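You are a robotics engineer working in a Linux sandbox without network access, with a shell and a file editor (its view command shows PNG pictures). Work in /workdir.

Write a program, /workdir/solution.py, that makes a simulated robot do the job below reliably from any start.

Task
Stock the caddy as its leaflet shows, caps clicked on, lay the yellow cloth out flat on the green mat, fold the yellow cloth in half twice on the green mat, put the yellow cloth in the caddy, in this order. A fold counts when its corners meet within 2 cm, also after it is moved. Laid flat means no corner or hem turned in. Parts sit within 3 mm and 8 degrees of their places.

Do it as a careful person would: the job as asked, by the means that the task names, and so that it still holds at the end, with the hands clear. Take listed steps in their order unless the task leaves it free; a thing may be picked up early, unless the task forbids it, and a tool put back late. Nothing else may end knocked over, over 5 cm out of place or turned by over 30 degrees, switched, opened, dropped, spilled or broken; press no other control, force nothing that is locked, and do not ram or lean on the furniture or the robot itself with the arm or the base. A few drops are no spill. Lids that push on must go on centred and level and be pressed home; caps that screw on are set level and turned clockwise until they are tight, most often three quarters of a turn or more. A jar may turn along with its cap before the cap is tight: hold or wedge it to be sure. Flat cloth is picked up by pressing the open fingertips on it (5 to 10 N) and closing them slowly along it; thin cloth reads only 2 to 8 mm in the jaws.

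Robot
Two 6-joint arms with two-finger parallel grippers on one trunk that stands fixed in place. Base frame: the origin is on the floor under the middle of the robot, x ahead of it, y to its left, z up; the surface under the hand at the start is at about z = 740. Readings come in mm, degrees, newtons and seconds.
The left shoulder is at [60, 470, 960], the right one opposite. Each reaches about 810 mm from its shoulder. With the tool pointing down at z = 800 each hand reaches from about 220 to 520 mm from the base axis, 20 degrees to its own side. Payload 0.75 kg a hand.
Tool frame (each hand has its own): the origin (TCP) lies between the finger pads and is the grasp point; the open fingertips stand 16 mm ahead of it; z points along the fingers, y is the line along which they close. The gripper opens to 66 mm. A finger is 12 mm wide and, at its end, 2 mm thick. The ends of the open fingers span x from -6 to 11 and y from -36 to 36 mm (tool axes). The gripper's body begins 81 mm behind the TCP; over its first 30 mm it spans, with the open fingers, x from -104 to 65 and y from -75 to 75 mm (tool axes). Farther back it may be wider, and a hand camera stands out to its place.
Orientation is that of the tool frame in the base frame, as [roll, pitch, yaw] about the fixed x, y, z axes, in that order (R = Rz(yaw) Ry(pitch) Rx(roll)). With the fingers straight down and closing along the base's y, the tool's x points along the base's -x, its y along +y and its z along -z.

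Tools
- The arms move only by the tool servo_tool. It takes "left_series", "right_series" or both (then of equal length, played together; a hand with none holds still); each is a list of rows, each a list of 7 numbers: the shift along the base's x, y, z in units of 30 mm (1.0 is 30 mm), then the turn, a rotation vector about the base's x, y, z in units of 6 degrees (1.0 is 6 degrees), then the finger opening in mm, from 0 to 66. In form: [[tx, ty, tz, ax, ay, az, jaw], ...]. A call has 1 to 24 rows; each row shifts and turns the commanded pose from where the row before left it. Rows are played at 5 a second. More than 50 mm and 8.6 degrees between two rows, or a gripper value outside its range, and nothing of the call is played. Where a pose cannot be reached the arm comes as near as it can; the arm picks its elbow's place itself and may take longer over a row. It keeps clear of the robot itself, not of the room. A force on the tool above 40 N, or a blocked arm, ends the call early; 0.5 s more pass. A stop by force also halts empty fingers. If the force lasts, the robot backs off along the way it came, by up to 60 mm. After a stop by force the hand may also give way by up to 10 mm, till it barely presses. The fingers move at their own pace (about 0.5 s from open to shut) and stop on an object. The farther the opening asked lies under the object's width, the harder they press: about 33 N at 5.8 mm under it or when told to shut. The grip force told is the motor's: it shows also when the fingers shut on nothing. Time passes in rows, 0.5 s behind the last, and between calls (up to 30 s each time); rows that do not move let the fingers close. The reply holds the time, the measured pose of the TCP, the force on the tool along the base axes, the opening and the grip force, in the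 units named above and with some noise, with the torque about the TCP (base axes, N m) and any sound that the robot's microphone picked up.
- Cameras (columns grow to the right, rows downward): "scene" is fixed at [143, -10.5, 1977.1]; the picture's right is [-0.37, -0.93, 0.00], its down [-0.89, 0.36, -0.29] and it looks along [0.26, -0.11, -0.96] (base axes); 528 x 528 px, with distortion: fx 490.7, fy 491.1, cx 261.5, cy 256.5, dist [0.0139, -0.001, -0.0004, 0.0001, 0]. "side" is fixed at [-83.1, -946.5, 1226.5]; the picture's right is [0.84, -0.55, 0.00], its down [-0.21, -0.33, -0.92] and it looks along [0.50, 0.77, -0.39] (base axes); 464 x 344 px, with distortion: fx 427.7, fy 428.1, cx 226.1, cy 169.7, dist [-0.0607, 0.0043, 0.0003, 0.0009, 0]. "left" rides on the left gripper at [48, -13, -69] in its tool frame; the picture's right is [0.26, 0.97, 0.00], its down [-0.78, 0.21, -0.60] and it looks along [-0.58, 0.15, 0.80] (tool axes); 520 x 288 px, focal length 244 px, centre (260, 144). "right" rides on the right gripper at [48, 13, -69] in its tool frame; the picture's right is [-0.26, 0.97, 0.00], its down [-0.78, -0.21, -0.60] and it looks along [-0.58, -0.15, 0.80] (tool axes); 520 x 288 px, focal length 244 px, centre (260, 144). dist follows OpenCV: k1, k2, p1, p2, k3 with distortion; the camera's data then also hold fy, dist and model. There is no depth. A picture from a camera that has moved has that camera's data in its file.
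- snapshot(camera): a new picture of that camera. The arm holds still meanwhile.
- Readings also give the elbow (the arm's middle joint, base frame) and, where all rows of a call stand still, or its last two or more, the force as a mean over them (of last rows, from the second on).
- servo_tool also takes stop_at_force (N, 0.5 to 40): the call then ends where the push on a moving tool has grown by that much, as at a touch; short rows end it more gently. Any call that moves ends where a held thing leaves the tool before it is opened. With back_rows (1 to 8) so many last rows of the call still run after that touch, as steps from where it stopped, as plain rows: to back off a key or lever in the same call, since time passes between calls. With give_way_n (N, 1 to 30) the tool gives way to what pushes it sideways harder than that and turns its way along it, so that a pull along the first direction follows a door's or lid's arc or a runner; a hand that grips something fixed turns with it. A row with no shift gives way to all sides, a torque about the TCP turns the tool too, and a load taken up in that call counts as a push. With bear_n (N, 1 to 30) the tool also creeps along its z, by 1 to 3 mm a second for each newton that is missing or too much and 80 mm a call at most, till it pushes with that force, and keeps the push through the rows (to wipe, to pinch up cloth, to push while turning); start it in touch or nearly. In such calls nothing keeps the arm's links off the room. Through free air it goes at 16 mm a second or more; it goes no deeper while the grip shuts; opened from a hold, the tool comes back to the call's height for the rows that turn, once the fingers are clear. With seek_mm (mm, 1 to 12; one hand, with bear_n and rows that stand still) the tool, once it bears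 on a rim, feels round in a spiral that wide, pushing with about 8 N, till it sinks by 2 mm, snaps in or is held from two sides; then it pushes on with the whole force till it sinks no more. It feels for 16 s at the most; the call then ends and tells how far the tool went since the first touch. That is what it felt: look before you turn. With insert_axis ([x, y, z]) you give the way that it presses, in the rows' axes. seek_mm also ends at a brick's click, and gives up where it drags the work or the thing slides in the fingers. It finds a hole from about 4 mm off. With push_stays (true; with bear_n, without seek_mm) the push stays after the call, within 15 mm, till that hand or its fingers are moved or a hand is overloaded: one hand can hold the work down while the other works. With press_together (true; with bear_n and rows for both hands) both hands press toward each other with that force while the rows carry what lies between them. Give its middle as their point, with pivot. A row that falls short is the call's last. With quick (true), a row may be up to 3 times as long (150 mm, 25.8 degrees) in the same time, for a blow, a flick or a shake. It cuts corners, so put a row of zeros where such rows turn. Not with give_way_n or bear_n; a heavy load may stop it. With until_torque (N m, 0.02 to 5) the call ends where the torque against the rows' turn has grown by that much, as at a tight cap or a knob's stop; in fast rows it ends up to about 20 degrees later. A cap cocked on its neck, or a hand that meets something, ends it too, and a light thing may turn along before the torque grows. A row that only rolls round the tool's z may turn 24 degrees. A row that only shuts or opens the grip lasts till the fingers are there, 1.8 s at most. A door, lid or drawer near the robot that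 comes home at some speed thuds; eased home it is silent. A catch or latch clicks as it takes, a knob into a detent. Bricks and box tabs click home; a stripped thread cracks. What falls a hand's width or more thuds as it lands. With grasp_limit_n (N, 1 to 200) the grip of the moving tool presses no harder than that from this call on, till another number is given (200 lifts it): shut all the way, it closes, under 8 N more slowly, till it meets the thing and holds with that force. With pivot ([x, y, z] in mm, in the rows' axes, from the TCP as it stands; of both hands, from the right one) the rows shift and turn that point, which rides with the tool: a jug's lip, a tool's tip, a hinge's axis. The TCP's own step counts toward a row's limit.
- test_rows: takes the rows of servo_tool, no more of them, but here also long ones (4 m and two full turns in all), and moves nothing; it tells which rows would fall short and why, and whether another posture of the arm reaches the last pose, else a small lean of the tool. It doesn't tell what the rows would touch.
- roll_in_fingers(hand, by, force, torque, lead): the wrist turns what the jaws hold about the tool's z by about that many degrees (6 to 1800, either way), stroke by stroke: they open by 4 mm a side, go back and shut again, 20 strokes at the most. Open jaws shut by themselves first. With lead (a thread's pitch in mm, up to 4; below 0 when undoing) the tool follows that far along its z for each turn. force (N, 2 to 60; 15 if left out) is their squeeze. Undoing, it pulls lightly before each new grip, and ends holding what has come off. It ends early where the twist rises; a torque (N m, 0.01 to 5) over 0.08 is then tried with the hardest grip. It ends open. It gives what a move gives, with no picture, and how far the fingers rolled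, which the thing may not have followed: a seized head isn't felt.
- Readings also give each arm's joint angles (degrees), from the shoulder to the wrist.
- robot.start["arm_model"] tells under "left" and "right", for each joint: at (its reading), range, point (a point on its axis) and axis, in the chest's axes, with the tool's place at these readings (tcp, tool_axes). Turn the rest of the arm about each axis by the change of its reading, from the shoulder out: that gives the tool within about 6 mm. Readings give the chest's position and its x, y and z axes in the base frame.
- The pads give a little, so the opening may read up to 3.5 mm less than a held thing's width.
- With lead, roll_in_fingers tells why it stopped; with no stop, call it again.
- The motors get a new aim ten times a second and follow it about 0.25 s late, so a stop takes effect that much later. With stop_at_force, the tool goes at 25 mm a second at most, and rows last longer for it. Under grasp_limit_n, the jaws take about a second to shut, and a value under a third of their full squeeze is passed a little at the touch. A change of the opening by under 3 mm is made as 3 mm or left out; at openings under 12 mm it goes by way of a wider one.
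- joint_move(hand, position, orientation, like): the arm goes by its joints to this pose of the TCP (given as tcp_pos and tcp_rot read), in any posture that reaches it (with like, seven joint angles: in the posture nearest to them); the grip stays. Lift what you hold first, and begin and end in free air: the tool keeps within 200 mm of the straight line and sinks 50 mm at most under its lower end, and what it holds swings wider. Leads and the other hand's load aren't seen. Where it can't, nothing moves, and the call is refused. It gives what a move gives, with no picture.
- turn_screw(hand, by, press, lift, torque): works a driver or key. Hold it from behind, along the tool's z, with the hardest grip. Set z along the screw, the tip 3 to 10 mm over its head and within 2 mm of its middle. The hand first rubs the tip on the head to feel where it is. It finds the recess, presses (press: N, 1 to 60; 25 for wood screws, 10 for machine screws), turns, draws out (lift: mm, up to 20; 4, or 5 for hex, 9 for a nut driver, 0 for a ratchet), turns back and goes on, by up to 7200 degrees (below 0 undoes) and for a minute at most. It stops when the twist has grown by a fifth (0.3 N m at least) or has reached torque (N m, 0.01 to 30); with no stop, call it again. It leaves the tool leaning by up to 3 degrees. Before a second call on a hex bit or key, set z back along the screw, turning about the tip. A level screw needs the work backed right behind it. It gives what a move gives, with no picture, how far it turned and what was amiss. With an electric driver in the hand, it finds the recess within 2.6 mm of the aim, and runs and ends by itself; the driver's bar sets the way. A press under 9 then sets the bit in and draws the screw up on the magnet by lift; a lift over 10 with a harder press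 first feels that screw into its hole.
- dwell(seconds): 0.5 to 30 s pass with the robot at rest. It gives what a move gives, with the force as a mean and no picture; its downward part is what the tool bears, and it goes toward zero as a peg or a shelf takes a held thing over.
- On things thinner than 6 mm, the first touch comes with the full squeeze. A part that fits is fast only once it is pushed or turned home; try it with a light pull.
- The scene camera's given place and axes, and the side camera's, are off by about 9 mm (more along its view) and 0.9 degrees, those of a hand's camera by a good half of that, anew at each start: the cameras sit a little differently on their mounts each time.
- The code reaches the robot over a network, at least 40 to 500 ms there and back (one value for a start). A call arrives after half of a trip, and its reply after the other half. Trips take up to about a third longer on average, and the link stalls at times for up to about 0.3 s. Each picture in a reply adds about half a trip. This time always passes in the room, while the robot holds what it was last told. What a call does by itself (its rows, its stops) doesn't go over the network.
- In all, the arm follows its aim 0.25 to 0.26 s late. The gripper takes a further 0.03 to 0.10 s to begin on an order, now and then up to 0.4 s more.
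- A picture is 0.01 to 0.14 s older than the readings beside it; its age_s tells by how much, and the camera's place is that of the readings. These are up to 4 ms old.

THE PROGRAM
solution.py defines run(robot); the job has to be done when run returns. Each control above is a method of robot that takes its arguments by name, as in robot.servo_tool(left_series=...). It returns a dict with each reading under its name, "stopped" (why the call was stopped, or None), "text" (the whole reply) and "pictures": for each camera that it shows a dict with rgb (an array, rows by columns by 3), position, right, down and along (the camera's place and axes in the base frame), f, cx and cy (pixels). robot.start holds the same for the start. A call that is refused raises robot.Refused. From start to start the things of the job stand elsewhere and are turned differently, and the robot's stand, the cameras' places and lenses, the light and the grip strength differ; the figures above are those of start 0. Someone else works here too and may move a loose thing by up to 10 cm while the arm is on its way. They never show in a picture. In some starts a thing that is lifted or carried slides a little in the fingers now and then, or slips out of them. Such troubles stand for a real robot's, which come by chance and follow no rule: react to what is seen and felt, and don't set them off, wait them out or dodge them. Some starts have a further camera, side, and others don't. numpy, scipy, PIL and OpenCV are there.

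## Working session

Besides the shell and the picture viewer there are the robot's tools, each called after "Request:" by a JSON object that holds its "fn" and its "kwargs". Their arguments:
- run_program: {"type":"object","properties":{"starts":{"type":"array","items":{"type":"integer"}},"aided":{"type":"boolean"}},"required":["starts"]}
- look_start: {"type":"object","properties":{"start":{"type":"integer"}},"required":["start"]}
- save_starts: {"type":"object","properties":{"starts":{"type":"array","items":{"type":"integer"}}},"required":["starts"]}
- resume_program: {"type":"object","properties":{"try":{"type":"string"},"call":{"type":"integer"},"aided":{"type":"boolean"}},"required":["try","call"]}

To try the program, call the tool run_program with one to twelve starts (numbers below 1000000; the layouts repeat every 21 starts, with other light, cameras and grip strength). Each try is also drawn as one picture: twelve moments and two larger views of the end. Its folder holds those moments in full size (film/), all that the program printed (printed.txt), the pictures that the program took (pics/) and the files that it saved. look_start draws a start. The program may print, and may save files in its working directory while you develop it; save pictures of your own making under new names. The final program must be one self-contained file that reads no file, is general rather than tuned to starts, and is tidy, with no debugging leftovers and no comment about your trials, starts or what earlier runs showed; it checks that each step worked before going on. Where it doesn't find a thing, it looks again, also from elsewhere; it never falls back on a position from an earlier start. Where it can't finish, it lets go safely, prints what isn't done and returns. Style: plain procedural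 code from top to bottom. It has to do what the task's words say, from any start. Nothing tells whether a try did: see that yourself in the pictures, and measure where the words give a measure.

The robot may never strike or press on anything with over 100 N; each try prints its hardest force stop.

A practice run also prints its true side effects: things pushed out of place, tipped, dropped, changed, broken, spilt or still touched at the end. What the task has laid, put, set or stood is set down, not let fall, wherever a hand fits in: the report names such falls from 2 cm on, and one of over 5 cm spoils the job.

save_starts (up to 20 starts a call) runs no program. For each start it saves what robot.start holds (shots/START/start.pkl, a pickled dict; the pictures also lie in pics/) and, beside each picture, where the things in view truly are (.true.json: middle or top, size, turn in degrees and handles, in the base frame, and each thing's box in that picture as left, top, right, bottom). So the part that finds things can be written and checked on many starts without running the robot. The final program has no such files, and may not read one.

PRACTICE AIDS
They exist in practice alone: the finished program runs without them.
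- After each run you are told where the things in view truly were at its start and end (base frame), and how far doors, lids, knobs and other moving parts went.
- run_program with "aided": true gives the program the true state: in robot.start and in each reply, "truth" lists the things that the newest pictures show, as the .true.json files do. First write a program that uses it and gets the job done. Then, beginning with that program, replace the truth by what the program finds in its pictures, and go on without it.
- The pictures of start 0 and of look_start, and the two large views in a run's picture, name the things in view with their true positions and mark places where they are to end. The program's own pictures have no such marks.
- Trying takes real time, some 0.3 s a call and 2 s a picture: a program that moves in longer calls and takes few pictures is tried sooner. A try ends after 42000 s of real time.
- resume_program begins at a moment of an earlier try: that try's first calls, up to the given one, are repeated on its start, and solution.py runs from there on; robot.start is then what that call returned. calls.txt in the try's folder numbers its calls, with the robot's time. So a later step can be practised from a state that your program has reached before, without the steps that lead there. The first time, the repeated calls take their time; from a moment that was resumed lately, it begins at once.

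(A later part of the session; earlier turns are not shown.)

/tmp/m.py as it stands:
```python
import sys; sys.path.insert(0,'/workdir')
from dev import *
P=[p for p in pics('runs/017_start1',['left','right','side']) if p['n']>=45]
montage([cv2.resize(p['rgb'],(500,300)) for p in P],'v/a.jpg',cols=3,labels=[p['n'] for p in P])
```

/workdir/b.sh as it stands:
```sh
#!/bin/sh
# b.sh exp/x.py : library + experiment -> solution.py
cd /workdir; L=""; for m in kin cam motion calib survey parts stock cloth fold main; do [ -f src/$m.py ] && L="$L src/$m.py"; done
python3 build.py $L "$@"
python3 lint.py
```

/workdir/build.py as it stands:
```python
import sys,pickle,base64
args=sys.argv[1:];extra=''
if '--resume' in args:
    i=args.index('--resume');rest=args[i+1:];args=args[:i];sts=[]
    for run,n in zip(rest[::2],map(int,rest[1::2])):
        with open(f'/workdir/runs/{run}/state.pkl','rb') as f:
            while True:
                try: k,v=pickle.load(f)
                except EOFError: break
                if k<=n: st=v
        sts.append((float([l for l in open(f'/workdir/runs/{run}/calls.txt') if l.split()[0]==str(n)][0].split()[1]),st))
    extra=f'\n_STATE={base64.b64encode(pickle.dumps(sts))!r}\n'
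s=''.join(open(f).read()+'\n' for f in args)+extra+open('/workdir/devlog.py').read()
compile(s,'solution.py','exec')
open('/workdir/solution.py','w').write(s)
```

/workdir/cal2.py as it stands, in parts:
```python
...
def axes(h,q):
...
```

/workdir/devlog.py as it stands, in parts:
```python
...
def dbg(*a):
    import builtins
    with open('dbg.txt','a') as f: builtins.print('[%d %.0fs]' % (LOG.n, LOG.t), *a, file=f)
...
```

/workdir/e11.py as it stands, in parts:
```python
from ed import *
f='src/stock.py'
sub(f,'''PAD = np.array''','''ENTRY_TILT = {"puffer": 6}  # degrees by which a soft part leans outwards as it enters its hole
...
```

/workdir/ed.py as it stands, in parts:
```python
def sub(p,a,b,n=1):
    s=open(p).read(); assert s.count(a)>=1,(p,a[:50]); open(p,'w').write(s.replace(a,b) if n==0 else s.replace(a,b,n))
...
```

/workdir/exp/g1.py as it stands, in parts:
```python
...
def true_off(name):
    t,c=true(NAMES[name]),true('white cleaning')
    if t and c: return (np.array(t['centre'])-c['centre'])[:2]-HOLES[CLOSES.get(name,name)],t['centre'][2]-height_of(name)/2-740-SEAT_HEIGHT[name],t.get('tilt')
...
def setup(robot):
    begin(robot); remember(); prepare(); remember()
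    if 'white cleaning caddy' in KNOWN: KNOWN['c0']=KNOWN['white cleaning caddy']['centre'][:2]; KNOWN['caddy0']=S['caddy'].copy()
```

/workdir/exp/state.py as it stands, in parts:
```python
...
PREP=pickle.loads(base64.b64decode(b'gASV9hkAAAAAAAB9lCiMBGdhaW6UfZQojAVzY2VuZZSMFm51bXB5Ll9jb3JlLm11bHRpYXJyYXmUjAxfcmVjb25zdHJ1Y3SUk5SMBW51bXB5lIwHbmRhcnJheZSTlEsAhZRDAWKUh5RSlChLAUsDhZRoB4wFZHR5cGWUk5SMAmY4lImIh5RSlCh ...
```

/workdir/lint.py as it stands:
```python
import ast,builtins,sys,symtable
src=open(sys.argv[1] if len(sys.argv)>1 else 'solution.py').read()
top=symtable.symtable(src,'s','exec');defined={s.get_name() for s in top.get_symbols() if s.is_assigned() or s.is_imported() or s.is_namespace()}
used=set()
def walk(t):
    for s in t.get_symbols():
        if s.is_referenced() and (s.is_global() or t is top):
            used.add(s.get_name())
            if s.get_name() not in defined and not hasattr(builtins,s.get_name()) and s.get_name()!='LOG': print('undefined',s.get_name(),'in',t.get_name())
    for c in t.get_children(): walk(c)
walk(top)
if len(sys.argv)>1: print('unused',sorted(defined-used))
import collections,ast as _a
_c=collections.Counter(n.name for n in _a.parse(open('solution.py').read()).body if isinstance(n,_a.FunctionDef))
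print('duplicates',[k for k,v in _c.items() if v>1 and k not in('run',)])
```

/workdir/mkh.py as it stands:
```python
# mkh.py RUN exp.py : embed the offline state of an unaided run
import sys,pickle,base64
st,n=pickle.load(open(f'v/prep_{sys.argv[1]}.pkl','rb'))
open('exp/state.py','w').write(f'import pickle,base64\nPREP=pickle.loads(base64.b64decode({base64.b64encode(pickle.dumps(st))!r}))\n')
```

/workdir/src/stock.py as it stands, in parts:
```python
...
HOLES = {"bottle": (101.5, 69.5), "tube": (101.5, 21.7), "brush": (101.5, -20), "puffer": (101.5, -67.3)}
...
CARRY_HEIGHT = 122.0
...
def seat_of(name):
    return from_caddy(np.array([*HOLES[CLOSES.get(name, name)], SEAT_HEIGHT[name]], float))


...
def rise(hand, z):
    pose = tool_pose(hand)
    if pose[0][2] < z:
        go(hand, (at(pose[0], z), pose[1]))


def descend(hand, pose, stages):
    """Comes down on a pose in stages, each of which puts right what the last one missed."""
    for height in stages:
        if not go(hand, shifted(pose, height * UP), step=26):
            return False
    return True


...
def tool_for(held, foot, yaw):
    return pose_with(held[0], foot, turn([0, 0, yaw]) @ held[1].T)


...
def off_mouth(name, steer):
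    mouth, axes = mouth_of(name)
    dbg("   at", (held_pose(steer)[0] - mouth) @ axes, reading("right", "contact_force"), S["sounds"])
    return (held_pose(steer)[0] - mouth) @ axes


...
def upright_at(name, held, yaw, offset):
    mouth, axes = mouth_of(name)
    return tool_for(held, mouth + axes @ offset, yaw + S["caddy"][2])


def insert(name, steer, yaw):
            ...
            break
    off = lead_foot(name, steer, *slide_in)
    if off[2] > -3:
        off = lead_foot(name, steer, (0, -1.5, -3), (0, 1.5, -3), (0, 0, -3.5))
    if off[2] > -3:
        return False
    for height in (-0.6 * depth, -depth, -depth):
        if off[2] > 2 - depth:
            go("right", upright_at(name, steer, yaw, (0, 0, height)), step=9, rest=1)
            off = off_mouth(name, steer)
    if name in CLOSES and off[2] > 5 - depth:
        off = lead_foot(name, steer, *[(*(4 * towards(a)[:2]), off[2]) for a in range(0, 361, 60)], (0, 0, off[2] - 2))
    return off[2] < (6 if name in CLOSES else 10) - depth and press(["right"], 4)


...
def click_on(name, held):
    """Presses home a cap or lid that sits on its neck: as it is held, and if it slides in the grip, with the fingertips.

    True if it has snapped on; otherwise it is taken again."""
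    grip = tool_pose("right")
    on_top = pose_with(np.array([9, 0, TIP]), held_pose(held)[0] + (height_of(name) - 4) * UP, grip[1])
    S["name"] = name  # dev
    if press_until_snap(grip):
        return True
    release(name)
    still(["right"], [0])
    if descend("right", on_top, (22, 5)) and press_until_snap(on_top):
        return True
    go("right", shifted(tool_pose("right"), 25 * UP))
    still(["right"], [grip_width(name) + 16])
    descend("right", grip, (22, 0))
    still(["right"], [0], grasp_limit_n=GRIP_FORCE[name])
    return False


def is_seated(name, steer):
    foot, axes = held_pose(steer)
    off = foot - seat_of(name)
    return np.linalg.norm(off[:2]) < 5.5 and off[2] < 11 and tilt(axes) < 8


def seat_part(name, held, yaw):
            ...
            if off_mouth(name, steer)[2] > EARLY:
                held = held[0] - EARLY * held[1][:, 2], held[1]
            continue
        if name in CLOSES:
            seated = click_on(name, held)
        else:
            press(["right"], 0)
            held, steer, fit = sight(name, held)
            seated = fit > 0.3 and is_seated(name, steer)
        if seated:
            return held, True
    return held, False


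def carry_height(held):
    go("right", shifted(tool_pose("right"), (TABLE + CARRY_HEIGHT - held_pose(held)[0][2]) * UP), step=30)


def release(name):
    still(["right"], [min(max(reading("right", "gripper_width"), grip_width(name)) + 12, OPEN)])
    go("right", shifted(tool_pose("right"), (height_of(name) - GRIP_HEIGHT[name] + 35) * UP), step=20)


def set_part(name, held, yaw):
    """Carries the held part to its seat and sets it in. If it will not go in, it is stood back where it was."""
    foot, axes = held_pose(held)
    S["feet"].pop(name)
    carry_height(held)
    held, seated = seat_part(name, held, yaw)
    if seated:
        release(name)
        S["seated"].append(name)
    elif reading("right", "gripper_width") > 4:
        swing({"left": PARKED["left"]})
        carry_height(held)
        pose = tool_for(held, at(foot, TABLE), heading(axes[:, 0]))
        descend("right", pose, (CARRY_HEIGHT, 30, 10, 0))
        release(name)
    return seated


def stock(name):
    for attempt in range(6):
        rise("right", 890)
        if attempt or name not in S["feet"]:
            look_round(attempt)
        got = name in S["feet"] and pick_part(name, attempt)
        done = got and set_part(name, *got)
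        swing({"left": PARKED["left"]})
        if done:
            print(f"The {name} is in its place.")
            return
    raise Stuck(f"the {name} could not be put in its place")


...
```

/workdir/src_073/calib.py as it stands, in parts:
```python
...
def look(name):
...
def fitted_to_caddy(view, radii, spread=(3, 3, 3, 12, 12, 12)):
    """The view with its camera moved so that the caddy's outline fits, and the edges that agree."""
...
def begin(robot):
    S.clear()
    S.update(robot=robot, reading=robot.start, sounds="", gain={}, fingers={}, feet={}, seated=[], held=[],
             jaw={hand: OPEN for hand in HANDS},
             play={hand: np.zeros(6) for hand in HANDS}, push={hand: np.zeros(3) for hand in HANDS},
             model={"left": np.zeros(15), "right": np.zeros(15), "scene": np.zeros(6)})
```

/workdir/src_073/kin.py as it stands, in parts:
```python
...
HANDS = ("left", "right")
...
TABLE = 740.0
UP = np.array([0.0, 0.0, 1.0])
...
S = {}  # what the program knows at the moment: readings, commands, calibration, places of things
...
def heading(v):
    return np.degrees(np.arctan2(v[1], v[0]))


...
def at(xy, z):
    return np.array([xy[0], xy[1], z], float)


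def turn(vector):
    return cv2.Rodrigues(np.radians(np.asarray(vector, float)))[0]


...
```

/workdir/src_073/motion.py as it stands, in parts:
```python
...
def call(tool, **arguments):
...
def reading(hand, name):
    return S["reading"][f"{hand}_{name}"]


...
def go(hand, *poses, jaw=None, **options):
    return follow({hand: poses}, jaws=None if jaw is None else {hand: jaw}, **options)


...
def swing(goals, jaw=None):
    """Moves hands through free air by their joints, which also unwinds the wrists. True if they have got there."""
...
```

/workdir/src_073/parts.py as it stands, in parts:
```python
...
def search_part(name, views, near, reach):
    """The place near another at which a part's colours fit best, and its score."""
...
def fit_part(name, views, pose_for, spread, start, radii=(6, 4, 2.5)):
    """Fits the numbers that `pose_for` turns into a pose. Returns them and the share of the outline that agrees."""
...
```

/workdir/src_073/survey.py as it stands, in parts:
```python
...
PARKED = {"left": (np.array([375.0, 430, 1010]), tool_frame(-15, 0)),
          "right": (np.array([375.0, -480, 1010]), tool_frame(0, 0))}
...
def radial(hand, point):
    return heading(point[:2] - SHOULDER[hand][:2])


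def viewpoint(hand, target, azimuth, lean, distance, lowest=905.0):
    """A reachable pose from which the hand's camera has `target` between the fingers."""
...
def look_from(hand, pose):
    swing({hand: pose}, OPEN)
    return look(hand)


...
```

```bash
cd /workdir && ls runs/076_start134 && ls runs/076_start134/pics | sed -n 30,90p && ls runs/073_start141 && ls runs/073_start141/pics | tail -70 | head -40; sed -n 176,215p runs/073_start141/calls.txt | cut -c1-200; cat src/survey.py
```

```text
calls.txt
dbg.txt
film
film.png
log.pkl
pics
printed.txt
solution.py
state.pkl
026_right.png
030_left.json
030_left.png
032_left.json
032_left.png
035_left.json
035_left.png
037_left.json
037_left.png
040_left.json
040_left.png
044_scene.json
044_scene.png
048_right.json
048_right.png
052_right.json
052_right.png
062_left.json
062_left.png
066_left.json
066_left.png
067_right.json
067_right.png
077_left.json
077_left.png
081_left.json
081_left.png
082_right.json
082_right.png
093_left.json
093_left.png
094_right.json
094_right.png
101_right.json
101_right.png
106_right.json
106_right.png
116_left.json
116_left.png
119_left.json
119_left.png
120_right.json
120_right.png
134_left.json
134_left.png
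135_right.json
135_right.png
142_right.json
142_right.png
146_right.json
146_right.png
156_left.json
156_left.png
159_left.json
159_left.png
160_right.json
160_right.png
171_left.json
171_left.png
172_right.json
172_right.png
calls.txt
film
film.png
pics
printed.txt
solution.py
179_left.json
179_left.png
180_right.json
180_right.png
189_left.json
189_left.png
192_left.json
192_left.png
193_right.json
193_right.png
201_left.json
201_left.png
204_left.json
204_left.png
205_right.json
205_right.png
217_left.json
217_left.png
218_right.json
218_right.png
224_right.json
224_right.png
226_right.json
226_right.png
228_right.json
228_right.png
231_left.json
231_left.png
234_scene.json
234_scene.png
237_right.json
237_right.png
239_right.json
239_right.png
241_right.json
241_right.png
244_left.json
244_left.png
248_scene.json
248_scene.png
176 241.0 s snapshot
177 243.9 s servo_tool
178 245.0 s servo_tool
179 246.5 s servo_tool
180 248.0 s servo_tool
181 249.3 s servo_tool
182 250.8 s servo_tool
183 253.0 s servo_tool
184 254.3 s servo_tool
185 255.6 s servo_tool
186 256.5 s servo_tool
187 256.6 s snapshot
188 256.9 s snapshot
189 266.9 s servo_tool
190 268.2 s servo_tool
191 270.7 s servo_tool
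192 270.9 s snapshot
193 272.7 s servo_tool
194 272.8 s snapshot
195 274.6 s servo_tool
196 274.8 s snapshot
197 277.8 s servo_tool
198 280.1 s servo_tool
199 280.3 s snapshot
200 282.6 s servo_tool
201 283.6 s servo_tool
202 283.7 s snapshot
203 285.7 s servo_tool
204 287.0 s servo_tool
205 287.2 s snapshot
206 289.0 s servo_tool
207 289.2 s snapshot
208 290.9 s servo_tool
209 291.1 s snapshot
210 293.8 s servo_tool
211 296.5 s servo_tool
212 296.7 s snapshot
213 299.5 s servo_tool
214 300.4 s servo_tool
215 300.5 s snapshot

# ---------------------------------------------------------------- looking round

PARKED = {"left": (np.array([375.0, 430, 1010]), tool_frame(-15, 0)),
          "right": (np.array([375.0, -480, 1010]), tool_frame(0, 0))}
# Views of the caddy: azimuth from the line from the shoulder, lean, distance, and the point looked at (caddy's x).
CALIBRATION_VIEWS = {"right": [(-20, 0, 440, 0), (-55, 0, 400, 0), (-25, 15, 300, 80), (10, 20, 320, 70),
                               (30, 0, 360, 20), (-5, -20, 380, 0)],
                     "left": [(0, 8, 450, 0), (-30, 15, 420, 0), (-8, 28, 390, 20), (9, 12, 420, 40)]}


def hidden_share(hand, pose, eye):
    """How much of the place of work an arm in this pose hides from an eye."""
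    joints = [*chain(hand, joints_at(hand, pose))[1][1:4], pose[0]]
    arm = np.vstack([np.linspace(a, b, 8) for a, b in zip(joints, joints[1:])]) - eye
    places = np.vstack([grid(np.linspace(370, 660, 8), np.linspace(-400, -120, 8), TABLE),
                        grid(np.linspace(280, 600, 6), np.linspace(-110, 230, 6), TABLE)])
    rays = np.array([unit(place - eye) for place in places])
    return (np.linalg.norm(np.cross(arm[:, None], rays), axis=2).min(0) < 65).mean()


def plan_aside(eye):
    """Poses out of the scene camera's way for those arms that are in it when parked."""
    aside = {}
    for hand, side in LEFTWARD.items():
        poses = [(at(SHOULDER[hand] + radius * towards(side * by), z), tool_frame(side * by, 0))
                 for by, radius, z in product((0, 35, 70), (315, 230), (1010, 1130))]
        shares = [hidden_share(hand, pose, eye) + 0.004 * i for i, pose in enumerate(poses)]
        if min(shares) < hidden_share(hand, PARKED[hand], eye) - 0.06:
            aside[hand] = poses[np.argmin(shares)]
    dbg("aside", aside)
    return aside


def overview():
    """The scene camera's view with the arms out of its way. They end parked."""
    swing(PARKED, OPEN)
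    swing(S["aside"])
    view = look("scene")
    swing({hand: PARKED[hand] for hand in S["aside"]})
    return view


def radial(hand, point):
    return heading(point[:2] - SHOULDER[hand][:2])


def viewpoint(hand, target, azimuth, lean, distance, lowest=905.0):
    """A reachable pose from which the hand's camera has `target` between the fingers."""
    camera = camera_in_tool(hand)
    for _ in range(30):
        pose = pose_with(camera["t"] + distance * camera["R"][:, 2], target, tool_frame(azimuth, lean))
        wrist_bend = joints_at(hand, pose)[4]
        if pose[0][2] < lowest:
            distance += 12
        elif np.linalg.norm(pose[0] - HAND_LENGTH * pose[1][:, 2] - SHOULDER[hand]) > 575 or wrist_bend > 119:
            lean, distance = lean + 2, distance + 4
        elif (pose[0][0] < 270 or not reachable(hand, pose)) and wrist_bend < 113:
            lean -= 3
        else:
            break
    return pose


def look_from(hand, pose):
    swing({hand: pose}, OPEN)
    return look(hand)


def calibrate(hand, unsure):
    """Calibrates an arm on the caddy, whose place is unsure by so many mm. Returns the views, and how many fit well."""
    views, S["model"][hand] = [], np.zeros(15)
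    for azimuth, lean, distance, x in CALIBRATION_VIEWS[hand]:
        target = from_caddy(np.array([x, 0.0, 10.0]))
        views.append(look_from(hand, viewpoint(hand, target, radial(hand, target) + azimuth, lean, distance)))
        if unsure and len(views) == 1:
            first_sight(views[0], S["caddy"], unsure)
    return calibrate_from(hand, views, unsure > 0)
```

```bash
cd /workdir && cat mg.py; sed -n 215,262p runs/073_start141/calls.txt | tr '\n' ';' | cut -c1-1500; echo; ls runs/073_start141/pics/*.png | xargs -n1 basename | tr '\n' ' '; echo; ls runs/076_start134/pics/*.png | xargs -n1 basename | tr '\n' ' '; grep -n "def fitted_to_caddy" -A22 src/calib.py; cat src/motion.py
```

```text
# montage of a run's own pictures: mg.py RUN first last [cams] [cols]
import sys,glob,cv2,numpy as np,os
run,a,b=sys.argv[1],int(sys.argv[2]),int(sys.argv[3]); cams=(sys.argv[4] if len(sys.argv)>4 else 'scene,left,right').split(','); cols=int(sys.argv[5]) if len(sys.argv)>5 else 4
fs=sorted([f for f in glob.glob(f'runs/{run}/pics/*.png') if a<=int(os.path.basename(f).split('_')[0])<=b and os.path.basename(f)[:-4].split('_')[1] in cams],key=lambda f:int(os.path.basename(f).split('_')[0]))
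W=1600//cols; H=W if cams==['scene'] else W*288//520
ims=[]
for f in fs:
    im=cv2.imread(f); s=min(W/im.shape[1],H/im.shape[0]); im=cv2.resize(im,None,fx=s,fy=s,interpolation=cv2.INTER_AREA)
    c=np.zeros((H,W,3),np.uint8); c[:im.shape[0],:im.shape[1]]=im[:H,:W]; cv2.putText(c,os.path.basename(f)[:-4],(5,18),0,0.6,(0,0,255),2); ims.append(c)
while len(ims)%cols: ims.append(np.zeros((H,W,3),np.uint8))
cv2.imwrite('v/mg.png',np.vstack([np.hstack(ims[i:i+cols]) for i in range(0,len(ims),cols)])); print(len(fs))
215 300.5 s snapshot;216 302.3 s servo_tool;217 303.6 s servo_tool;218 303.8 s snapshot;219 305.6 s servo_tool;220 305.7 s snapshot;221 307.5 s servo_tool;222 307.7 s snapshot;223 310.9 s servo_tool;224 313.0 s servo_tool;225 313.1 s snapshot;226 315.3 s servo_tool;227 316.2 s servo_tool;228 316.4 s snapshot;229 318.5 s servo_tool;230 319.8 s servo_tool;231 319.9 s snapshot;232 321.7 s servo_tool;233 321.9 s snapshot;234 323.7 s servo_tool;235 323.9 s snapshot;236 326.9 s servo_tool;237 329.2 s servo_tool;238 329.3 s snapshot;239 331.7 s servo_tool;240 332.6 s servo_tool;241 332.8 s snapshot;242 334.8 s servo_tool;243 336.1 s servo_tool;244 336.2 s snapshot;245 338.0 s servo_tool;246 338.2 s snapshot;247 339.9 s servo_tool;248 340.1 s snapshot;249 342.7 s servo_tool;250 345.4 s servo_tool;251 345.6 s snapshot;252 348.4 s servo_tool;253 349.3 s servo_tool;254 349.4 s snapshot;255 351.2 s servo_tool;256 352.3 s servo_tool;

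000_left.png 000_right.png 000_scene.png 000_side.png 001_scene.png 003_scene.png 005_right.png 007_right.png 010_right.png 012_right.png 015_right.png 017_right.png 020_right.png 022_right.png 024_right.png 028_left.png 031_left.png 033_left.png 035_left.png 038_left.png 041_scene.png 044_right.png 049_right.png 059_left.png 062_left.png 063_right.png 075_left.png 076_right.png 084_right.png 089_right.png 099_left.png 102_left.png 103_right.png 117_left.png 118_right.png 125_right.png 130_right.png 139_left.png 143_left.png 144_right.png 154_left.png 155_right.png 162_right.png 167_right.png 176_left.png 179_left.png 180_right.png 189_left.png 192_left.png 193_right.png 201_left.png 204_left.png 205_right.png 217_left.png 218_right.png 224_right.png 226_right.png 228_right.png 231_left.png 234_scene.png 237_right.png 239_right.png 241_right.png 244_left.png 248_scene.png 251_right.png 253_right.png 255_right.png 258_left.png 261_scene.png 264_right.png 266_right.png 268_right.png 271_left.png 274_scene.png 277_right.png 279_right.png 281_right.png 284_left.png 287_scene.png 
000_left.png 000_right.png 000_scene.png 000_side.png 001_scene.png 004_scene.png 007_right.png 010_right.png 012_right.png 014_right.png 017_right.png 019_right.png 022_right.png 024_right.png 026_right.png 030_left.png 032_left.png 035_left.png 037_left.png 040_left.png 044_scene.png 048_right.png 052_right.png 062_left.png 066_left.png 067_right.png 077_left.png 081_left.png 082_right.png 093_left.png 094_right.png 101_right.png 106_right.png 116_left.png 119_left.png 120_right.png 134_left.png 135_right.png 142_right.png 146_right.png 156_left.png 159_left.png 160_right.png 171_left.png 172_right.png 179_right.png 183_right.png 192_left.png 196_left.png 197_right.png 200_left.png 203_left.png 204_right.png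 217_right.png 219_right.png 221_right.png 224_left.png 229_scene.png 233_right.png 235_right.png 237_right.png 240_left.png 245_scene.png 249_right.png 251_right.png 253_right.png 256_left.png 261_scene.png 265_right.png 267_right.png 269_right.png 272_left.png 277_scene.png 281_right.png 283_right.png 285_right.png 288_left.png 293_scene.png 297_right.png 301_right.png 310_left.png 313_left.png 314_right.png 331_right.png 335_right.png 344_left.png 347_left.png 348_right.png 363_scene.png 194:def fitted_to_caddy(view, radii, spread=(3, 3, 3, 12, 12, 12)):
195-    """The view with its camera moved so that the caddy's outline fits, and the edges that agree."""
196-    x = np.zeros(6)
197-    for radius in radii:
198-        points, pixels, normals = caddy_edges(nudged(view, x), radius)
199-        placed = from_caddy(points)
200-        x = least_squares(lambda x: np.r_[softened(edge_errors(nudged(view, x), placed, pixels, normals), radius / 5),
201-                                          x / spread], x).x
202-    good = np.abs(edge_errors(nudged(view, x), placed, pixels, normals)) < 1.0
203-    return nudged(view, x), (points[good], pixels[good], normals[good])
204-
205-
206-def adjust(hand, sightings, free_caddy, scale=1.0):
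207-    """Fits a hand's model, and if asked the caddy's place, to the edges seen in several views."""
208-    camera, fingers = S["fingers"][hand]
209-
210-    def errors(x):
211-        caddy = S["caddy"] + x[15:] * free_caddy
212-        seen = [edge_errors(calibrated(raw, x[:15]), from_caddy(points, caddy), pixels, normals)
213-                for raw, (points, pixels, normals) in sightings]
214-        return np.r_[0.35 * softened(np.concatenate(seen), scale),
215-                     softened(edge_errors(nudged(camera, x[9:15]), *fingers), 0.5),
216-                     0.6 * x[:15] / MODEL_SPREAD, 0.001 * x[15:]]
# ---------------------------------------------------------------- moving the arms

PLAY = np.array([0.05, 0.55, 0.45, 0.15, 0.15, 0.0])  # how far each joint trails its command through friction
STIFFNESS = np.array([5.0, 5, 4, 2.5, 2, 2.5])  # N m for each degree that a joint is held back


class Stuck(Exception):
    """The step at hand cannot be carried on."""


def call(tool, **arguments):
    try:
        reply = getattr(S["robot"], tool)(**arguments)
    except S["robot"].Refused as refusal:
        raise Stuck(f"{tool} was refused: {refusal}")
    if "time" in reply:
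        S["reading"] = reply
    return reply


def reading(hand, name):
    return S["reading"][f"{hand}_{name}"]


def read_joints(hand):
    mirror = 1 if hand == "right" else -1
    return np.delete(reading(hand, "joint angles"), 2) * np.array([mirror, 1, 1, mirror, 1, mirror])


def tool_pose(hand):
    """Where the tool truly is: the readings with the calibration applied."""
    q, model = read_joints(hand), S["model"][hand]
    p, R = chain(hand, q + model[:6])[2]
    return p + model[6:9] + reading(hand, "tcp_pos") - chain(hand, q)[2][0], R


def true_joints(hand):
    return joints_at(hand, tool_pose(hand), read_joints(hand))


def joints_at(hand, pose, near=None):
    return joints_for(hand, (pose[0] - S["model"][hand][6:9], pose[1]), near)


def wrist_span(hand, pose):
    return np.linalg.norm(pose[0] - HAND_LENGTH * pose[1][:, 2] - SHOULDER[hand] - S["model"][hand][6:9])


def reachable(hand, pose):
    return within_limits(hand, joints_at(hand, pose))


def command_for(hand, q):
    """The pose to ask for so that the joints stand at q, against their friction and the push that is wanted."""
    axes, points, (tcp, _) = chain(hand, q)
    give = np.cross(axes, tcp - points) @ S["push"][hand] / 1000 / STIFFNESS
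    return chain(hand, q - S["model"][hand][:6] + PLAY * S["play"][hand] + give)[2]


def rows_for(hand, joints, push=None):
    """Rows that lead a hand from where it is through these joint angles, building up a push (N) on the way."""
    q, rows = true_joints(hand), []
    last = command_for(hand, q)
    pushes = np.linspace(S["push"][hand], np.zeros(3) if push is None else push, len(joints) + 1)[1:]
    for goal, S["push"][hand] in zip(joints, pushes):
        S["play"][hand] = np.clip(S["play"][hand] + (goal - q) / 0.15, -1, 1)
        q, pose = goal, command_for(hand, goal)
        rows.append(np.r_[(pose[0] - last[0]) / 30, turn_vector(pose[1] @ last[1].T) / 6, S["jaw"][hand]])
        last = pose
    return np.array(rows)


def send(rows, **options):
    """Plays rows for one hand or both. True if all of them ran."""
    count = len(next(iter(rows.values())))
    split = {hand: [] for hand in rows}
    for i in range(count):
        parts = max(int(max(np.linalg.norm(r[i, :3]) * 30 / 49, np.linalg.norm(r[i, 3:6]) * 6 / 8.4)) + 1
                    for r in rows.values())
        for hand, r in rows.items():
            split[hand] += [[float(v) for v in (*(r[i, :6] / parts), r[i, 6])]] * parts
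    for first in range(0, len(next(iter(split.values()))), 24):
        series = {hand + "_series": r[first:first + 24] for hand, r in split.items()}
        reply = call("servo_tool", **series, **options)
        S["sounds"] += " ".join(str(value) for key, value in reply.items() if "sound" in key or "heard" in key)
        if reply["stopped"] or any("out of reach" in key for key in reply):
            dbg("STOP", reply["stopped"], [(k, v) for k, v in reply.items() if "out of reach" in k])
            for hand in rows:
                S["play"][hand], S["push"][hand] = np.zeros(6), np.zeros(3)
            return False
    return True


def steps_between(a, b, step):
    turned = np.linalg.norm(turn_vector(b[1] @ a[1].T))
    return int(max(np.linalg.norm(b[0] - a[0]) / step, turned / min(7.0, step / 3))) + 1


def follow(paths, step=38.0, jaws=None, rest=0, push=None, **options):
    """Moves hands in straight lines through their lists of poses, in time with each other, then rests for some rows."""
    S["jaw"].update(jaws or {})
    last = {hand: tool_pose(hand) for hand in paths}
    joints = {hand: [true_joints(hand)] for hand in paths}
    for goals in zip(*paths.values()):
        goals = dict(zip(paths, goals))
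        count = max(steps_between(last[hand], goals[hand], step) for hand in paths)
        for hand in paths:
            for k in range(1, count + 1):
                joints[hand].append(joints_at(hand, blend(last[hand], goals[hand], k / count), joints[hand][-1]))
        last = goals
    return send({hand: rows_for(hand, q[1:] + q[-1:] * rest, push) for hand, q in joints.items()}, **options)


def go(hand, *poses, jaw=None, **options):
    return follow({hand: poses}, jaws=None if jaw is None else {hand: jaw}, **options)


def sweep(goals):
    """Moves hands by their joints, straight from where these stand to where they must. True if all rows ran."""
    ends = {hand: (true_joints(hand), joints_at(hand, pose)) for hand, pose in goals.items()}
    count = 1
    for hand, (a, b) in ends.items():
        way = [chain(hand, a + (b - a) * s)[2] for s in np.linspace(0, 1, 7)]
        count = max(count, int(6 * max(max(np.linalg.norm(v[0] - u[0]) / 44,
                                           np.linalg.norm(turn_vector(v[1] @ u[1].T)) / 7.8)
                                       for u, v in zip(way, way[1:]))) + 1)
    shares = np.arange(1, count + 1)[:, None] / count
    return send({hand: rows_for(hand, a + (b - a) * shares) for hand, (a, b) in ends.items()})


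def swing(goals, jaw=None):
    """Moves hands through free air by their joints, which also unwinds the wrists. True if they have got there."""
    def astray(hand):
        return np.abs(true_joints(hand) - joints_at(hand, goals[hand])).max()

    if jaw is not None:
        S["jaw"].update({hand: jaw for hand in goals})
    if goals and not sweep(goals):
        for hand in [*goals, *goals]:
            if astray(hand) > 4:
                sweep({hand: goals[hand]})
    for hand in goals:
        if astray(hand) > 25:
            q = joints_at(hand, goals[hand]) - S["model"][hand][:6]
            p, R = chain(hand, q)[2]
            mirror = 1 if hand == "right" else -1
            like = np.insert(q * np.array([mirror, 1, 1, mirror, 1, mirror]), 2, 0.0)
            try:
                call("joint_move", hand=hand, position=p.tolist(), like=like.tolist(),
                     orientation=Rotation.from_matrix(R).as_euler("xyz", degrees=True).tolist())
            except Stuck:
                return False
    return all(astray(hand) < 8 for hand in goals)


def press(hands, force):
    """Has hands that touch something bear straight down on it with this force, without sliding."""
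    return send({hand: rows_for(hand, [true_joints(hand)] * 3, -force * UP) for hand in hands})


def still(hands, jaws, **options):
    """Rows that only work the fingers, one for each opening in `jaws`."""
    for hand in hands:
        S["jaw"][hand] = jaws[-1]
    return send({hand: np.c_[np.zeros((len(jaws), 6)), jaws] for hand in hands}, **options)


def shifted(pose, by):
    return pose[0] + by, pose[1]


def pose_with(point, place, R):
    """The pose that brings a point given in the tool's frame to a place."""
    return place - R @ point, R
```

```bash
cd /workdir && python3 - <<'E'
import cv2,numpy as np
fs=['073_start141/pics/217_left','073_start141/pics/218_right','073_start141/pics/226_right','073_start141/pics/231_left','073_start141/pics/239_right','073_start141/pics/228_right','076_start134/pics/219_right','076_start134/pics/224_left','076_start134/pics/221_right']
ims=[]
for f in fs:
    im=cv2.imread('runs/'+f+'.png'); cv2.putText(im,f.replace('/pics',''),(5,18),0,0.5,(0,0,255),2); ims.append(im)
cv2.imwrite('v/mg.png',np.vstack([np.hstack(ims[i:i+3]) for i in (0,3,6)]))
E
```

```text
(no output)
```

View /workdir/v/mg.png

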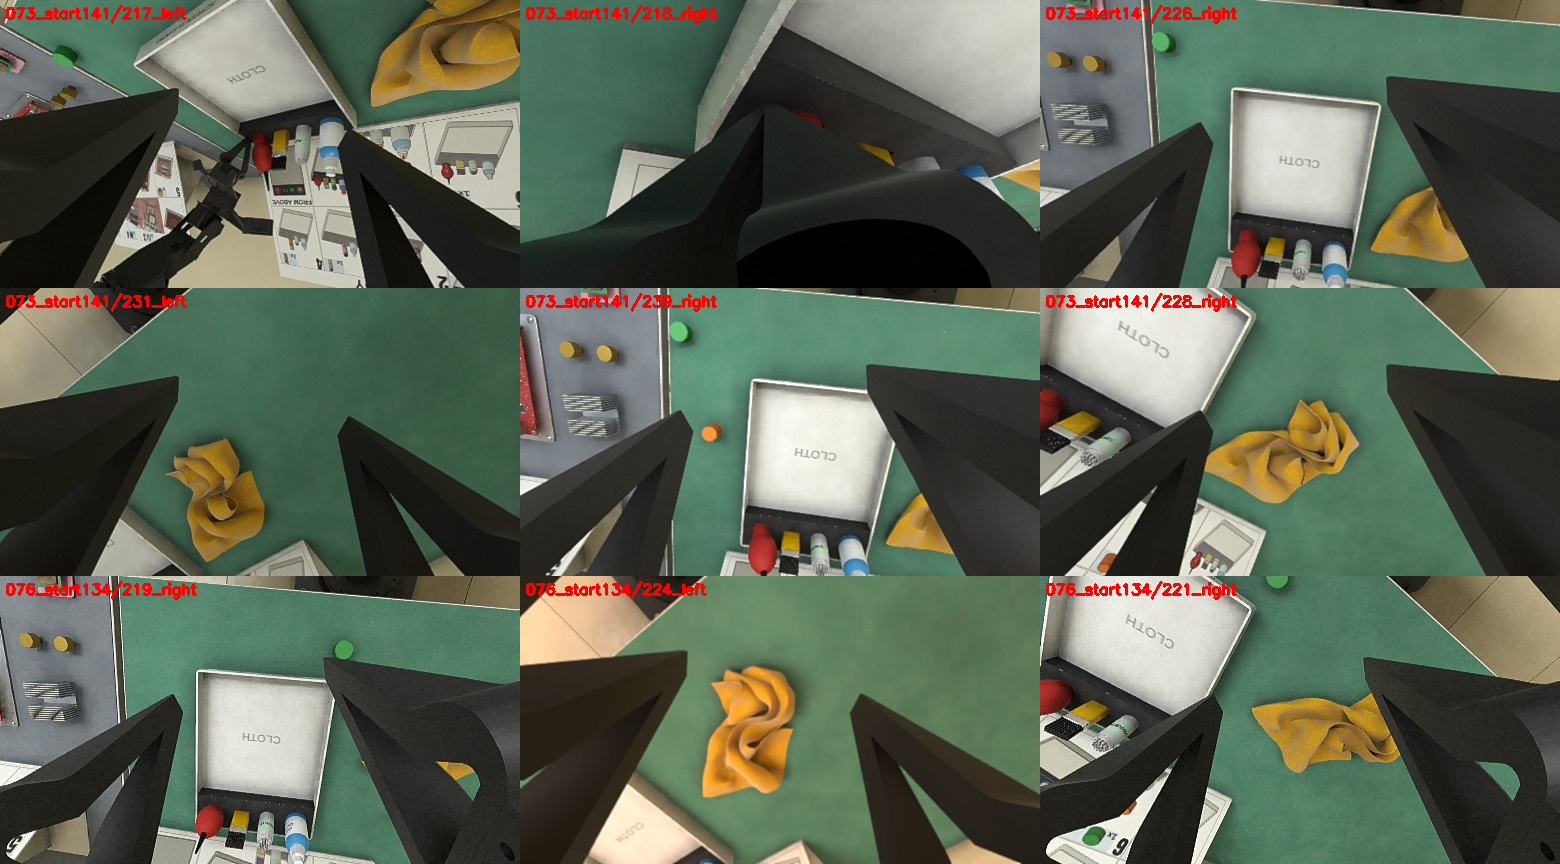

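```bash
cd /workdir && for s in 128 129 130 133 137 139 141 142 144 148 150; do echo "== $s"; awk '/first puffer/{f=1} /first lid/{f=0} f' runs/076_start$s/dbg.txt | grep -E " at |sight|STOP" | uniq | sed -E 's/sight \[.*\] ([0-9.]+) \[[0-9, ]+\] \[[0-9, ]+\] puffer/SIGHT \1/; s/^\[[0-9]+ [0-9]+s\] +//; s/at //' | awk '{printf "%s | ", $0} /SIGHT/{print ""}' | sed -E 's/\[-?[0-9.]+, -?[0-9.]+, (-?[0-9.]+)\]/F\1/g; s/ +/ /g' | cut -c1-420; echo; done
```

```text
== 128
[-45. -19.4 104.3] F-0.8 | SIGHT 0.72 | 
[-11.8 -3.1 14.2] F1.2 | [-5.1 -0.1 6.1] F0.9 | [-3.8 -0.3 3.1] F2.1 | [ 0.8 0.1 -2.8] F3.3 | [ 1.1 -0.2 -4.6] F2.1 | [ -1. -0.6 -17.7] F-4.2 | [ -1. -0.6 -20.1] F2.5 | SIGHT 0.38 | 
SIGHT 0.35 | 
SIGHT 0.45 | 
SIGHT 0.4 | 

== 129
[-43.8 -18.5 105.3] F-0.7 | SIGHT 0.75 | 
[-12.2 -4.6 10.4] F0.1 | [-4.8 -2.8 6.5] F-0.6 | [-3.2 -0.1 4.2] F0.6 | [ 0.7 0.1 -4.5] F1.8 | [ 0.3 -0.4 -17.3] F-3.7 | [ -0.2 -0.7 -22.1] F-1.5 | SIGHT 0.28 | 
SIGHT 0.46 | 
SIGHT 0.26 | 
SIGHT 0.28 | 
[ -0.8 -1.1 -23.1] F-3.7 | [-1.1 -0.1 14.6] F-6.3 | SIGHT 0.72 | 
[-8.6 -3.4 21.2] F1.6 | [-3.1 -1.5 7.7] F0.5 | [-4.3 0.4 1.5] F1.4 | [ 0.8 -0.2 -1.2] F4.2 | [ 2.1 0. -1.8] F9.4 | [ 1.5 -1.2 11.7] F-3.4 | SIGHT 0.68 | 
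[-10.7 -4.6 17.8] F0.2 | [-6.3 -1.4 6.7] F0.5 | [-4.2 -0.3 3.4] F0.8 | [-0.1 0.4 -5.7] F1.4 | [ 0.1 1.4 -18.2] F-3.9 | [ -0.1 1.5 -20.4] F-2.1 | SIGHT 0.39 | 
SIGHT 0.44 | 
SIGHT 0.16 | 
SIGHT 0.27 | 

== 130
[-44.9 -18.7 106.2] F-1.3 | SIGHT 0.67 | 
[-13.2 -2.1 11.3] F1.4 | [-3.4 -2.2 7.8] F-0.6 | [-5.6 -0.2 2.4] F3.3 | [-2.5 0.2 4. ] F1.5 | [ 0.2 0.1 -6. ] F2.4 | [ -1.3 1.8 -16.8] F-4.0 | [ -0.6 0.7 -20.3] F2.5 | SIGHT 0.37 | 
SIGHT 0.42 | 
SIGHT 0.2 | 
SIGHT 0.45 | 

== 133
[-45.9 -17.3 103.6] F-0.9 | SIGHT 0.66 | 
[-9.1 -2.3 11.3] F1.6 | [-5. -1.3 7.1] F0.8 | [-2.8 0.1 3.8] F0.9 | [ 0.5 2.5 -1.3] F6.7 | [ 2.4 3.5 -2.1] F9.2 | [-2.4 -1.8 7.6] F-6.7 | SIGHT 0.68 | 
[-14.6 -9. 17.7] F1.8 | SIGHT 0.69 | 
[-9. -5.2 14.4] F1.8 | [-7.3 -0.8 8. ] F1.4 | [-3.2 -0.1 3. ] F0.7 | [-1. 0.5 -6.5] F2.8 | [ -1.5 2.4 -17.2] F-4.9 | [ 1.1 -0.8 -17.4] F2.2 | [ 0.2 0.1 -21.3] F3.1 | SIGHT 0.35 | 
SIGHT 0.39 | 
SIGHT 0.27 | 
SIGHT 0.24 | 

== 137
[-45.8 -17.3 95.3] F-1.2 | SIGHT 0.72 | 
[-13.1 -3.8 12.2] F1.8 | [-3. 0.5 8.7] F0.0 | [-4. 0.4 2.8] F3.6 | [ 1. 0. -3.8] F3.1 | [ -1.5 -1.9 -19.7] F-4.8 | [ 0. -1.2 -19.8] F2.1 | [ -0.1 -1. -19.9] F1.2 | SIGHT 0.35 | 
SIGHT 0.43 | 
SIGHT 0.43 | 
SIGHT 0.41 | 

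== 139
[-44.6 -16.9 101.1] F-0.7 | SIGHT 0.69 | 
[-12.6 -5.4 9.4] F1.4 | [-5.6 -1.4 7.7] F1.3 | [-2.8 0.6 4.3] F1.9 | [ 0.9 0.1 -4. ] F3.0 | [ 0.6 -0.4 -16.9] F-3.7 | [ -0.1 -0.6 -21.2] F0.8 | SIGHT 0.43 | 
SIGHT 0.39 | 
SIGHT 0.28 | 
SIGHT 0.42 | 

== 141
[-43.9 -15.1 104.7] F-1.0 | SIGHT 0.72 | 
[-9.4 -7.1 12.9] F0.1 | [-6.7 -0.5 6.4] F1.1 | [-3.2 -0.9 4.2] F1.3 | [-2.4 -0.3 3.9] F2.2 | [ 0. 0.7 -1.6] F5.5 | [ 1.8 0.9 -2.2] F7.9 | [-3.5 -0.6 6.8] F-5.7 | SIGHT 0.65 | 
[-11.5 -5.5 21. ] F0.8 | [-5.3 -1.1 6.5] F-0.4 | [-2.4 -0.4 4.1] F0.2 | [ 0.9 -0.7 -4.1] F3.2 | [ -0.7 -0.9 -16.6] F-4.8 | [ 0.3 -0.7 -19.7] F4.0 | [ -0.6 -0.5 -22.6] F2.8 | SIGHT 0.31 | 
SIGHT 0.43 | 
SIGHT 0.18 | 
SIGHT 0.28 | 

== 142
[-45.7 -20.3 88.1] F-1.0 | SIGHT 0.69 | 
[-11.7 -3.7 13.7] F0.4 | [-5.4 -1.3 7.5] F-0.6 | [-2.3 -1.2 2.6] F1.1 | [-5.6 0.1 -1.1] F-2.2 | [-2.5 0.1 5.1] F-1.9 | [ 0.8 0.4 -2. ] F2.4 | [-1. 0.3 -7.1] F1.3 | [ -1.7 2. -16.5] F-4.5 | [ -0.6 0.2 -22.4] F-1.5 | SIGHT 0.41 | 
SIGHT 0.35 | 
SIGHT 0.33 | 
SIGHT 0.38 | 

== 144
[-45.2 -17.7 101.5] F-0.8 | SIGHT 0.75 | 
[-9. -7.5 9.2] F0.0 | [-5.6 -0.5 7.6] F0.1 | [-3.4 -0.6 3.7] F1.0 | [ 1. 0.4 -2.6] F5.9 | [ 3.1 0.9 -3.4] F5.3 | [ 4.8 2.2 -3.3] F7.2 | [10.6 4.5 -8.3] F17.3 | [ -3.3 -2.5 -29.1] F15.6 | SIGHT 0.29 | 
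SIGHT 0.35 | 
SIGHT 0.28 | 
SIGHT 0.18 | 
[ -2.7 -1.2 -28.2] F15.3 | [-20.5 -3.9 -5.4] F-7.0 | SIGHT 0.41 | 
SIGHT 0.14 | 
SIGHT 0.51 | 
SIGHT 0.53 | 
[-2.5 -6.6 18.8] F0.4 | [-4.6 -2.3 7.6] F0.2 | [-4.3 0.3 3. ] F2.5 | [ 0.2 0.7 -5.4] F1.5 | [ 3.4 1.8 -7.2] F3.7 | [ 6.2 2.5 -7.1] F21.1 | [ 6.1 2.5 -11. ] F27.7 | [ -7.4 -2.4 -12.3] F-4.7 | SIGHT 0.61 | 
SIGHT 0.5 | 
SIGHT 0.73 | 
[-3.6 -2.8 25.1] F0.8 | [-6.1 -1.4 7.9] F0.5 | [-3.1 0.2 3.7] F1.3 | [ 0.1 1.5 -0.6] F8.7 | [ 3. 3. -0.7] F12.1 | [ 3. 1. -0.7] F12.1 | [-2.4 -1.7 2.9] F-7.0 | SIGHT 0.76 | 
[-11.6 -8.7 20.8] F0.8 | SIGHT 0.75 | 
[-10. -5.1 13.3] F1.9 | [-4.9 -1.2 7.9] F1.9 | [-3. -0.5 3.7] F1.3 | [ 0.8 1. -0.9] F7.2 | [ 0.5 0.6 -5.6] F5.4 | [ -0.5 -0. -17.2] F-3.9 | [ -0.4 -0.1 -20.2] F2.0 | SIGHT 0.43 | 
SIGHT 0.43 | 
SIGHT 0.49 | 
SIGHT 0.29 | 

== 148
[-45.1 -17.5 107. ] F-0.2 | SIGHT 0.74 | 
[-10.7 -4.2 10.5] F1.2 | [-5.8 -2.1 7.6] F0.4 | [-3.1 -0. 2.7] F1.6 | [ 1.1 0.1 -5. ] F1.9 | [ -0.2 0.6 -16.8] F-4.6 | [ -0.6 0.8 -20.9] F1.7 | SIGHT 0.49 | 
SIGHT 0.35 | 
SIGHT 0.33 | 
SIGHT 0.4 | 

== 150
[-44.2 -19.8 104.5] F-1.1 | SIGHT 0.61 | 
SIGHT 0.19 | 
SIGHT 0.44 | 
SIGHT 0.56 | 
[-12.2 -3.5 11.7] F0.5 | [-5.4 -0.8 6.7] F1.3 | [-3.1 -1. 3.7] F1.0 | [-3.8 0.5 1.9] F0.0 | [ 0.9 0.2 -5.2] F1.9 | [ 0.1 1.1 -16.8] F-3.2 | [ 0.1 1.4 -18. ] F2.7 | [ 0.1 0.9 -20.4] F3.5 | SIGHT 0.38 | 
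SIGHT 0.36 | 
SIGHT 0.25 | 
SIGHT 0.4 | 
```

```bash
cd /workdir && cat > e12.py <<'E'
from ed import sub
sub('src/stock.py','''            go("right", upright_at(name, steer, yaw, (0, 0, height)), step=9, rest=1)
            off = off_mouth(name, steer)
''','''            go("right", upright_at(name, steer, yaw, (0, 0, height)), step=9, rest=1)
            off = off_mouth(name, steer)
        if lean and off[2] > -0.45 * depth:
            return False
''')
sub('src/stock.py','seated = fit > 0.3 and is_seated(name, steer)','seated = fit > 0.25 and is_seated(name, steer)')
sub('src/stock.py','''def set_part(name, held, yaw):''','''def stands_in_rack(name):
    """True if a part that has left the fingers is seen to stand upright in its hole."""
    seat, views = seat_of(name), []
    rise("right", 900)
    for azimuth in (-25, 20):
        view = look_from("right", viewpoint("right", seat + 40 * UP, radial("right", seat) + azimuth, 15, 280, 920))
        views.append(fitted_to_caddy(view, (8, 4, 2.5), (0.4, 0.4, 0.4, 3, 3, 3))[0])
    x, fit = fit_part(name, views, lambda x: (seat + x[:3], turn([x[3], x[4], 0]) @ turn([0, 0, S["caddy"][2]])),
                      np.array([4, 4, 8, 8, 8.0]), np.zeros(5), (10, 6, 4, 2.5))
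    dbg("in rack", name, x, round(fit, 2), round(search_part(name, views, seat, 0)[1], 2))
    return fit > 0.5 and np.linalg.norm(x[:2]) < 5 and x[2] < 7 and np.linalg.norm(x[3:]) < 7


def set_part(name, held, yaw):''')
sub('src/stock.py','''        release(name)
        S["seated"].append(name)
    elif reading("right", "gripper_width") > 4:
        swing({"left": PARKED["left"]})
        carry_height(held)
        pose = tool_for(held, at(foot, TABLE), heading(axes[:, 0]))
        descend("right", pose, (CARRY_HEIGHT, 30, 10, 0))
        release(name)
    return seated
''','''        release(name)
        return True
    swing({"left": PARKED["left"]})
    if reading("right", "gripper_width") < 4:
        return name in HOLES and stands_in_rack(name)
    carry_height(held)
    descend("right", tool_for(held, at(foot, TABLE), heading(axes[:, 0])), (CARRY_HEIGHT, 30, 10, 0))
    release(name)
    return False
''')
sub('src/stock.py','''        if done:
            print(''','''        if done:
            S["seated"].append(name)
            print(''')
E
python3 e12.py && sed -n 1,60p exp/g1.py
cat > exp/h4.py <<'E'
def run(robot):
    setup(robot)
    real=globals()['insert']; out=[]
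    def counted(name,*a):
        r=real(name,*a); out.append(name[:2]+str(int(bool(r)))); return r
    globals()['insert']=counted
    for name in HOLES:
        if name in ('tube','puffer'): out.append('before '+name+' '+str(stands_in_rack(name)))
        try: stock(name)
        except Stuck as e: print(e)
        S['seated']=[n for n in S['seated'] if n!=name]
        out.append('after '+name+' '+str(stands_in_rack(name))); S['seated'].append(name)
    rise("right", 930); look('scene'); print(' '.join(out))
E
cat > exp/h5.py <<'E'
def run(robot):
    begin(robot); S.update(PREP); S['fingers']=dict.fromkeys(HANDS)
    if 'time' not in robot.start: call('dwell',seconds=0.5)
    S['seated']=['bottle','tube','brush']
    S['jaw']['right']=0
    swing({'left':PARKED['left']})
    for n in HOLES: print(n, stands_in_rack(n), true_off(n))
E
python3 mkh.py 073_start141 && ./b.sh exp/state.py exp/g1.py exp/h5.py
```

```text
NAMES=dict(bottle='blue spray bottle',tube='swab tube',brush='yellow dusting brush',puffer='red air puffer',cap='orange spray cap',lid='green swab lid')
KNOWN={}
def remember():
    for t in LOG.truth or []: KNOWN[t['name']]=t
def true_off(name):
    t,c=true(NAMES[name]),true('white cleaning')
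    if t and c: return (np.array(t['centre'])-c['centre'])[:2]-HOLES[CLOSES.get(name,name)],t['centre'][2]-height_of(name)/2-740-SEAT_HEIGHT[name],t.get('tilt')
def W(p):
    return from_caddy(np.array(p,float)-at(KNOWN['c0'],TABLE),KNOWN.get('caddy0'))
def report(tag):
    remember(); c=KNOWN.get('yellow cloth')
    if c and 'c0' in KNOWN: dbg(tag,W(c['own_corners']).round().astype(int).tolist(),c['lies_open'],c['top_z'],[reading(h,'gripper_width') for h in HANDS])
    else: dbg(tag,[[0,0,740]],0,740)
def shots():
    look('scene')
def setup(robot):
    begin(robot); remember(); prepare(); remember()
    if 'white cleaning caddy' in KNOWN: KNOWN['c0']=KNOWN['white cleaning caddy']['centre'][:2]; KNOWN['caddy0']=S['caddy'].copy()
undefined _STATE in restore
duplicates []
```

Request:
{"fn": "resume_program", "kwargs": {"try": "073_start141", "call": 188, "aided": true}}

```text
start 141: the program ran to its end; ended at 282 s after 18 calls; force stops 0; side effects: none; picture: runs/077_start141/film.png
truly, at the start (base frame, mm): blue spray bottle middle [283.0, -411.0, 793.0], turned 3.0 degrees; swab tube middle [311.0, -313.0, 781.0], turned 9.0 degrees; yellow dusting brush middle [306.0, -249.0, 785.0], turned -104.0 degrees; red air puffer middle [370.0, 14.0, 796.0], turned -150.0 degrees; orange spray cap middle [453.0, -416.0, 752.0], turned -160.0 degrees; green swab lid middle [318.0, -465.0, 748.0], turned 35.0 degrees; yellow cloth middle [495.0, -28.0, 756.0], its own corners [[451.0, 11.0, 741.0], [421.0, -64.0, 752.0], [611.0, -95.0, 741.0], [497.0, 40.0, 741.0]], 27% lying open; green mat top [574.0, 15.0, 740.0], turned -90.0 degrees; caddy top [471.0, -260.0, 744.0], turned -90.0 degrees; white cleaning caddy middle [500.0, -260.0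, 754.0], turned -90.0 degrees; caddy leaflet middle [767.0, -177.0, 873.0], turned -90.0 degrees
truly, at the end (base frame, mm): blue spray bottle middle [601.0, -189.0, 797.0], turned 79.0 degrees; swab tube middle [602.0, -237.0, 785.0], turned -38.0 degrees; yellow dusting brush middle [603.0, -279.0, 789.0], turned -91.0 degrees; red air puffer middle [610.0, -316.0, 812.0], turned -158.0 degrees; orange spray cap middle [453.0, -416.0, 752.0], turned -160.0 degrees; green swab lid middle [318.0, -465.0, 748.0], turned 35.0 degrees; yellow cloth middle [495.0, -28.0, 756.0], its own corners [[451.0, 11.0, 741.0], [421.0, -64.0, 752.0], [611.0, -95.0, 741.0], [497.0, 40.0, 741.0]], 27% lying open; green mat top [574.0, 15.0, 740.0], turned -90.0 degrees; caddy top [471.0, -260.0, 744.0], turned -90.0 degrees; white cleaning caddy middle [500.0, -259.0, 754.0], turned -90.0 degrees; brass thumb nut middle [357.0, -570.0, 750.0], turned -90.0 degrees; finned aluminium block middle [447.0, -598.0, 757.0], turned -86.0 degrees; brass thumb nut middle [357.0, -626.0, 750.0], turned -90.0 degrees; burnt processor middle [262.0, -583.0, 755.0], turned -90.0 degrees; pink chip rest middle [262.0, -583.0, 746.0], turned -90.0 degrees; white data lead middle [392.0, 722.0, 743.0]
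[6 267s] bottle True (array([-0.5,  0.5]), 0.0, 0)
[10 272s] tube True (array([0.5, 0.3]), -0.5, 0)
[14 277s] brush True (array([1.5, 0. ]), 0.0, 0)
[18 282s] puffer False (array([ 8.5, 10.3]), 12.0, 16)
```

```bash
cd /workdir && cat runs/077_start141/dbg.txt; ./b.sh exp/g1.py exp/h4.py
```

```text
[6 267s] in rack bottle [ 1.3  1.2 -1.1  0.3 -0.7] 0.72 0.33
[10 272s] in rack tube [ 0.4  0.6 -0.9 -0.2 -0.3] 0.65 0.26
[14 277s] in rack brush [-1.  -0.5 -1.3  0.   1.7] 0.65 0.47
[18 282s] in rack puffer [ 6.6  1.7 12.5 -8.4  0.3] 0.68 0.27
undefined _STATE in restore
duplicates []
```

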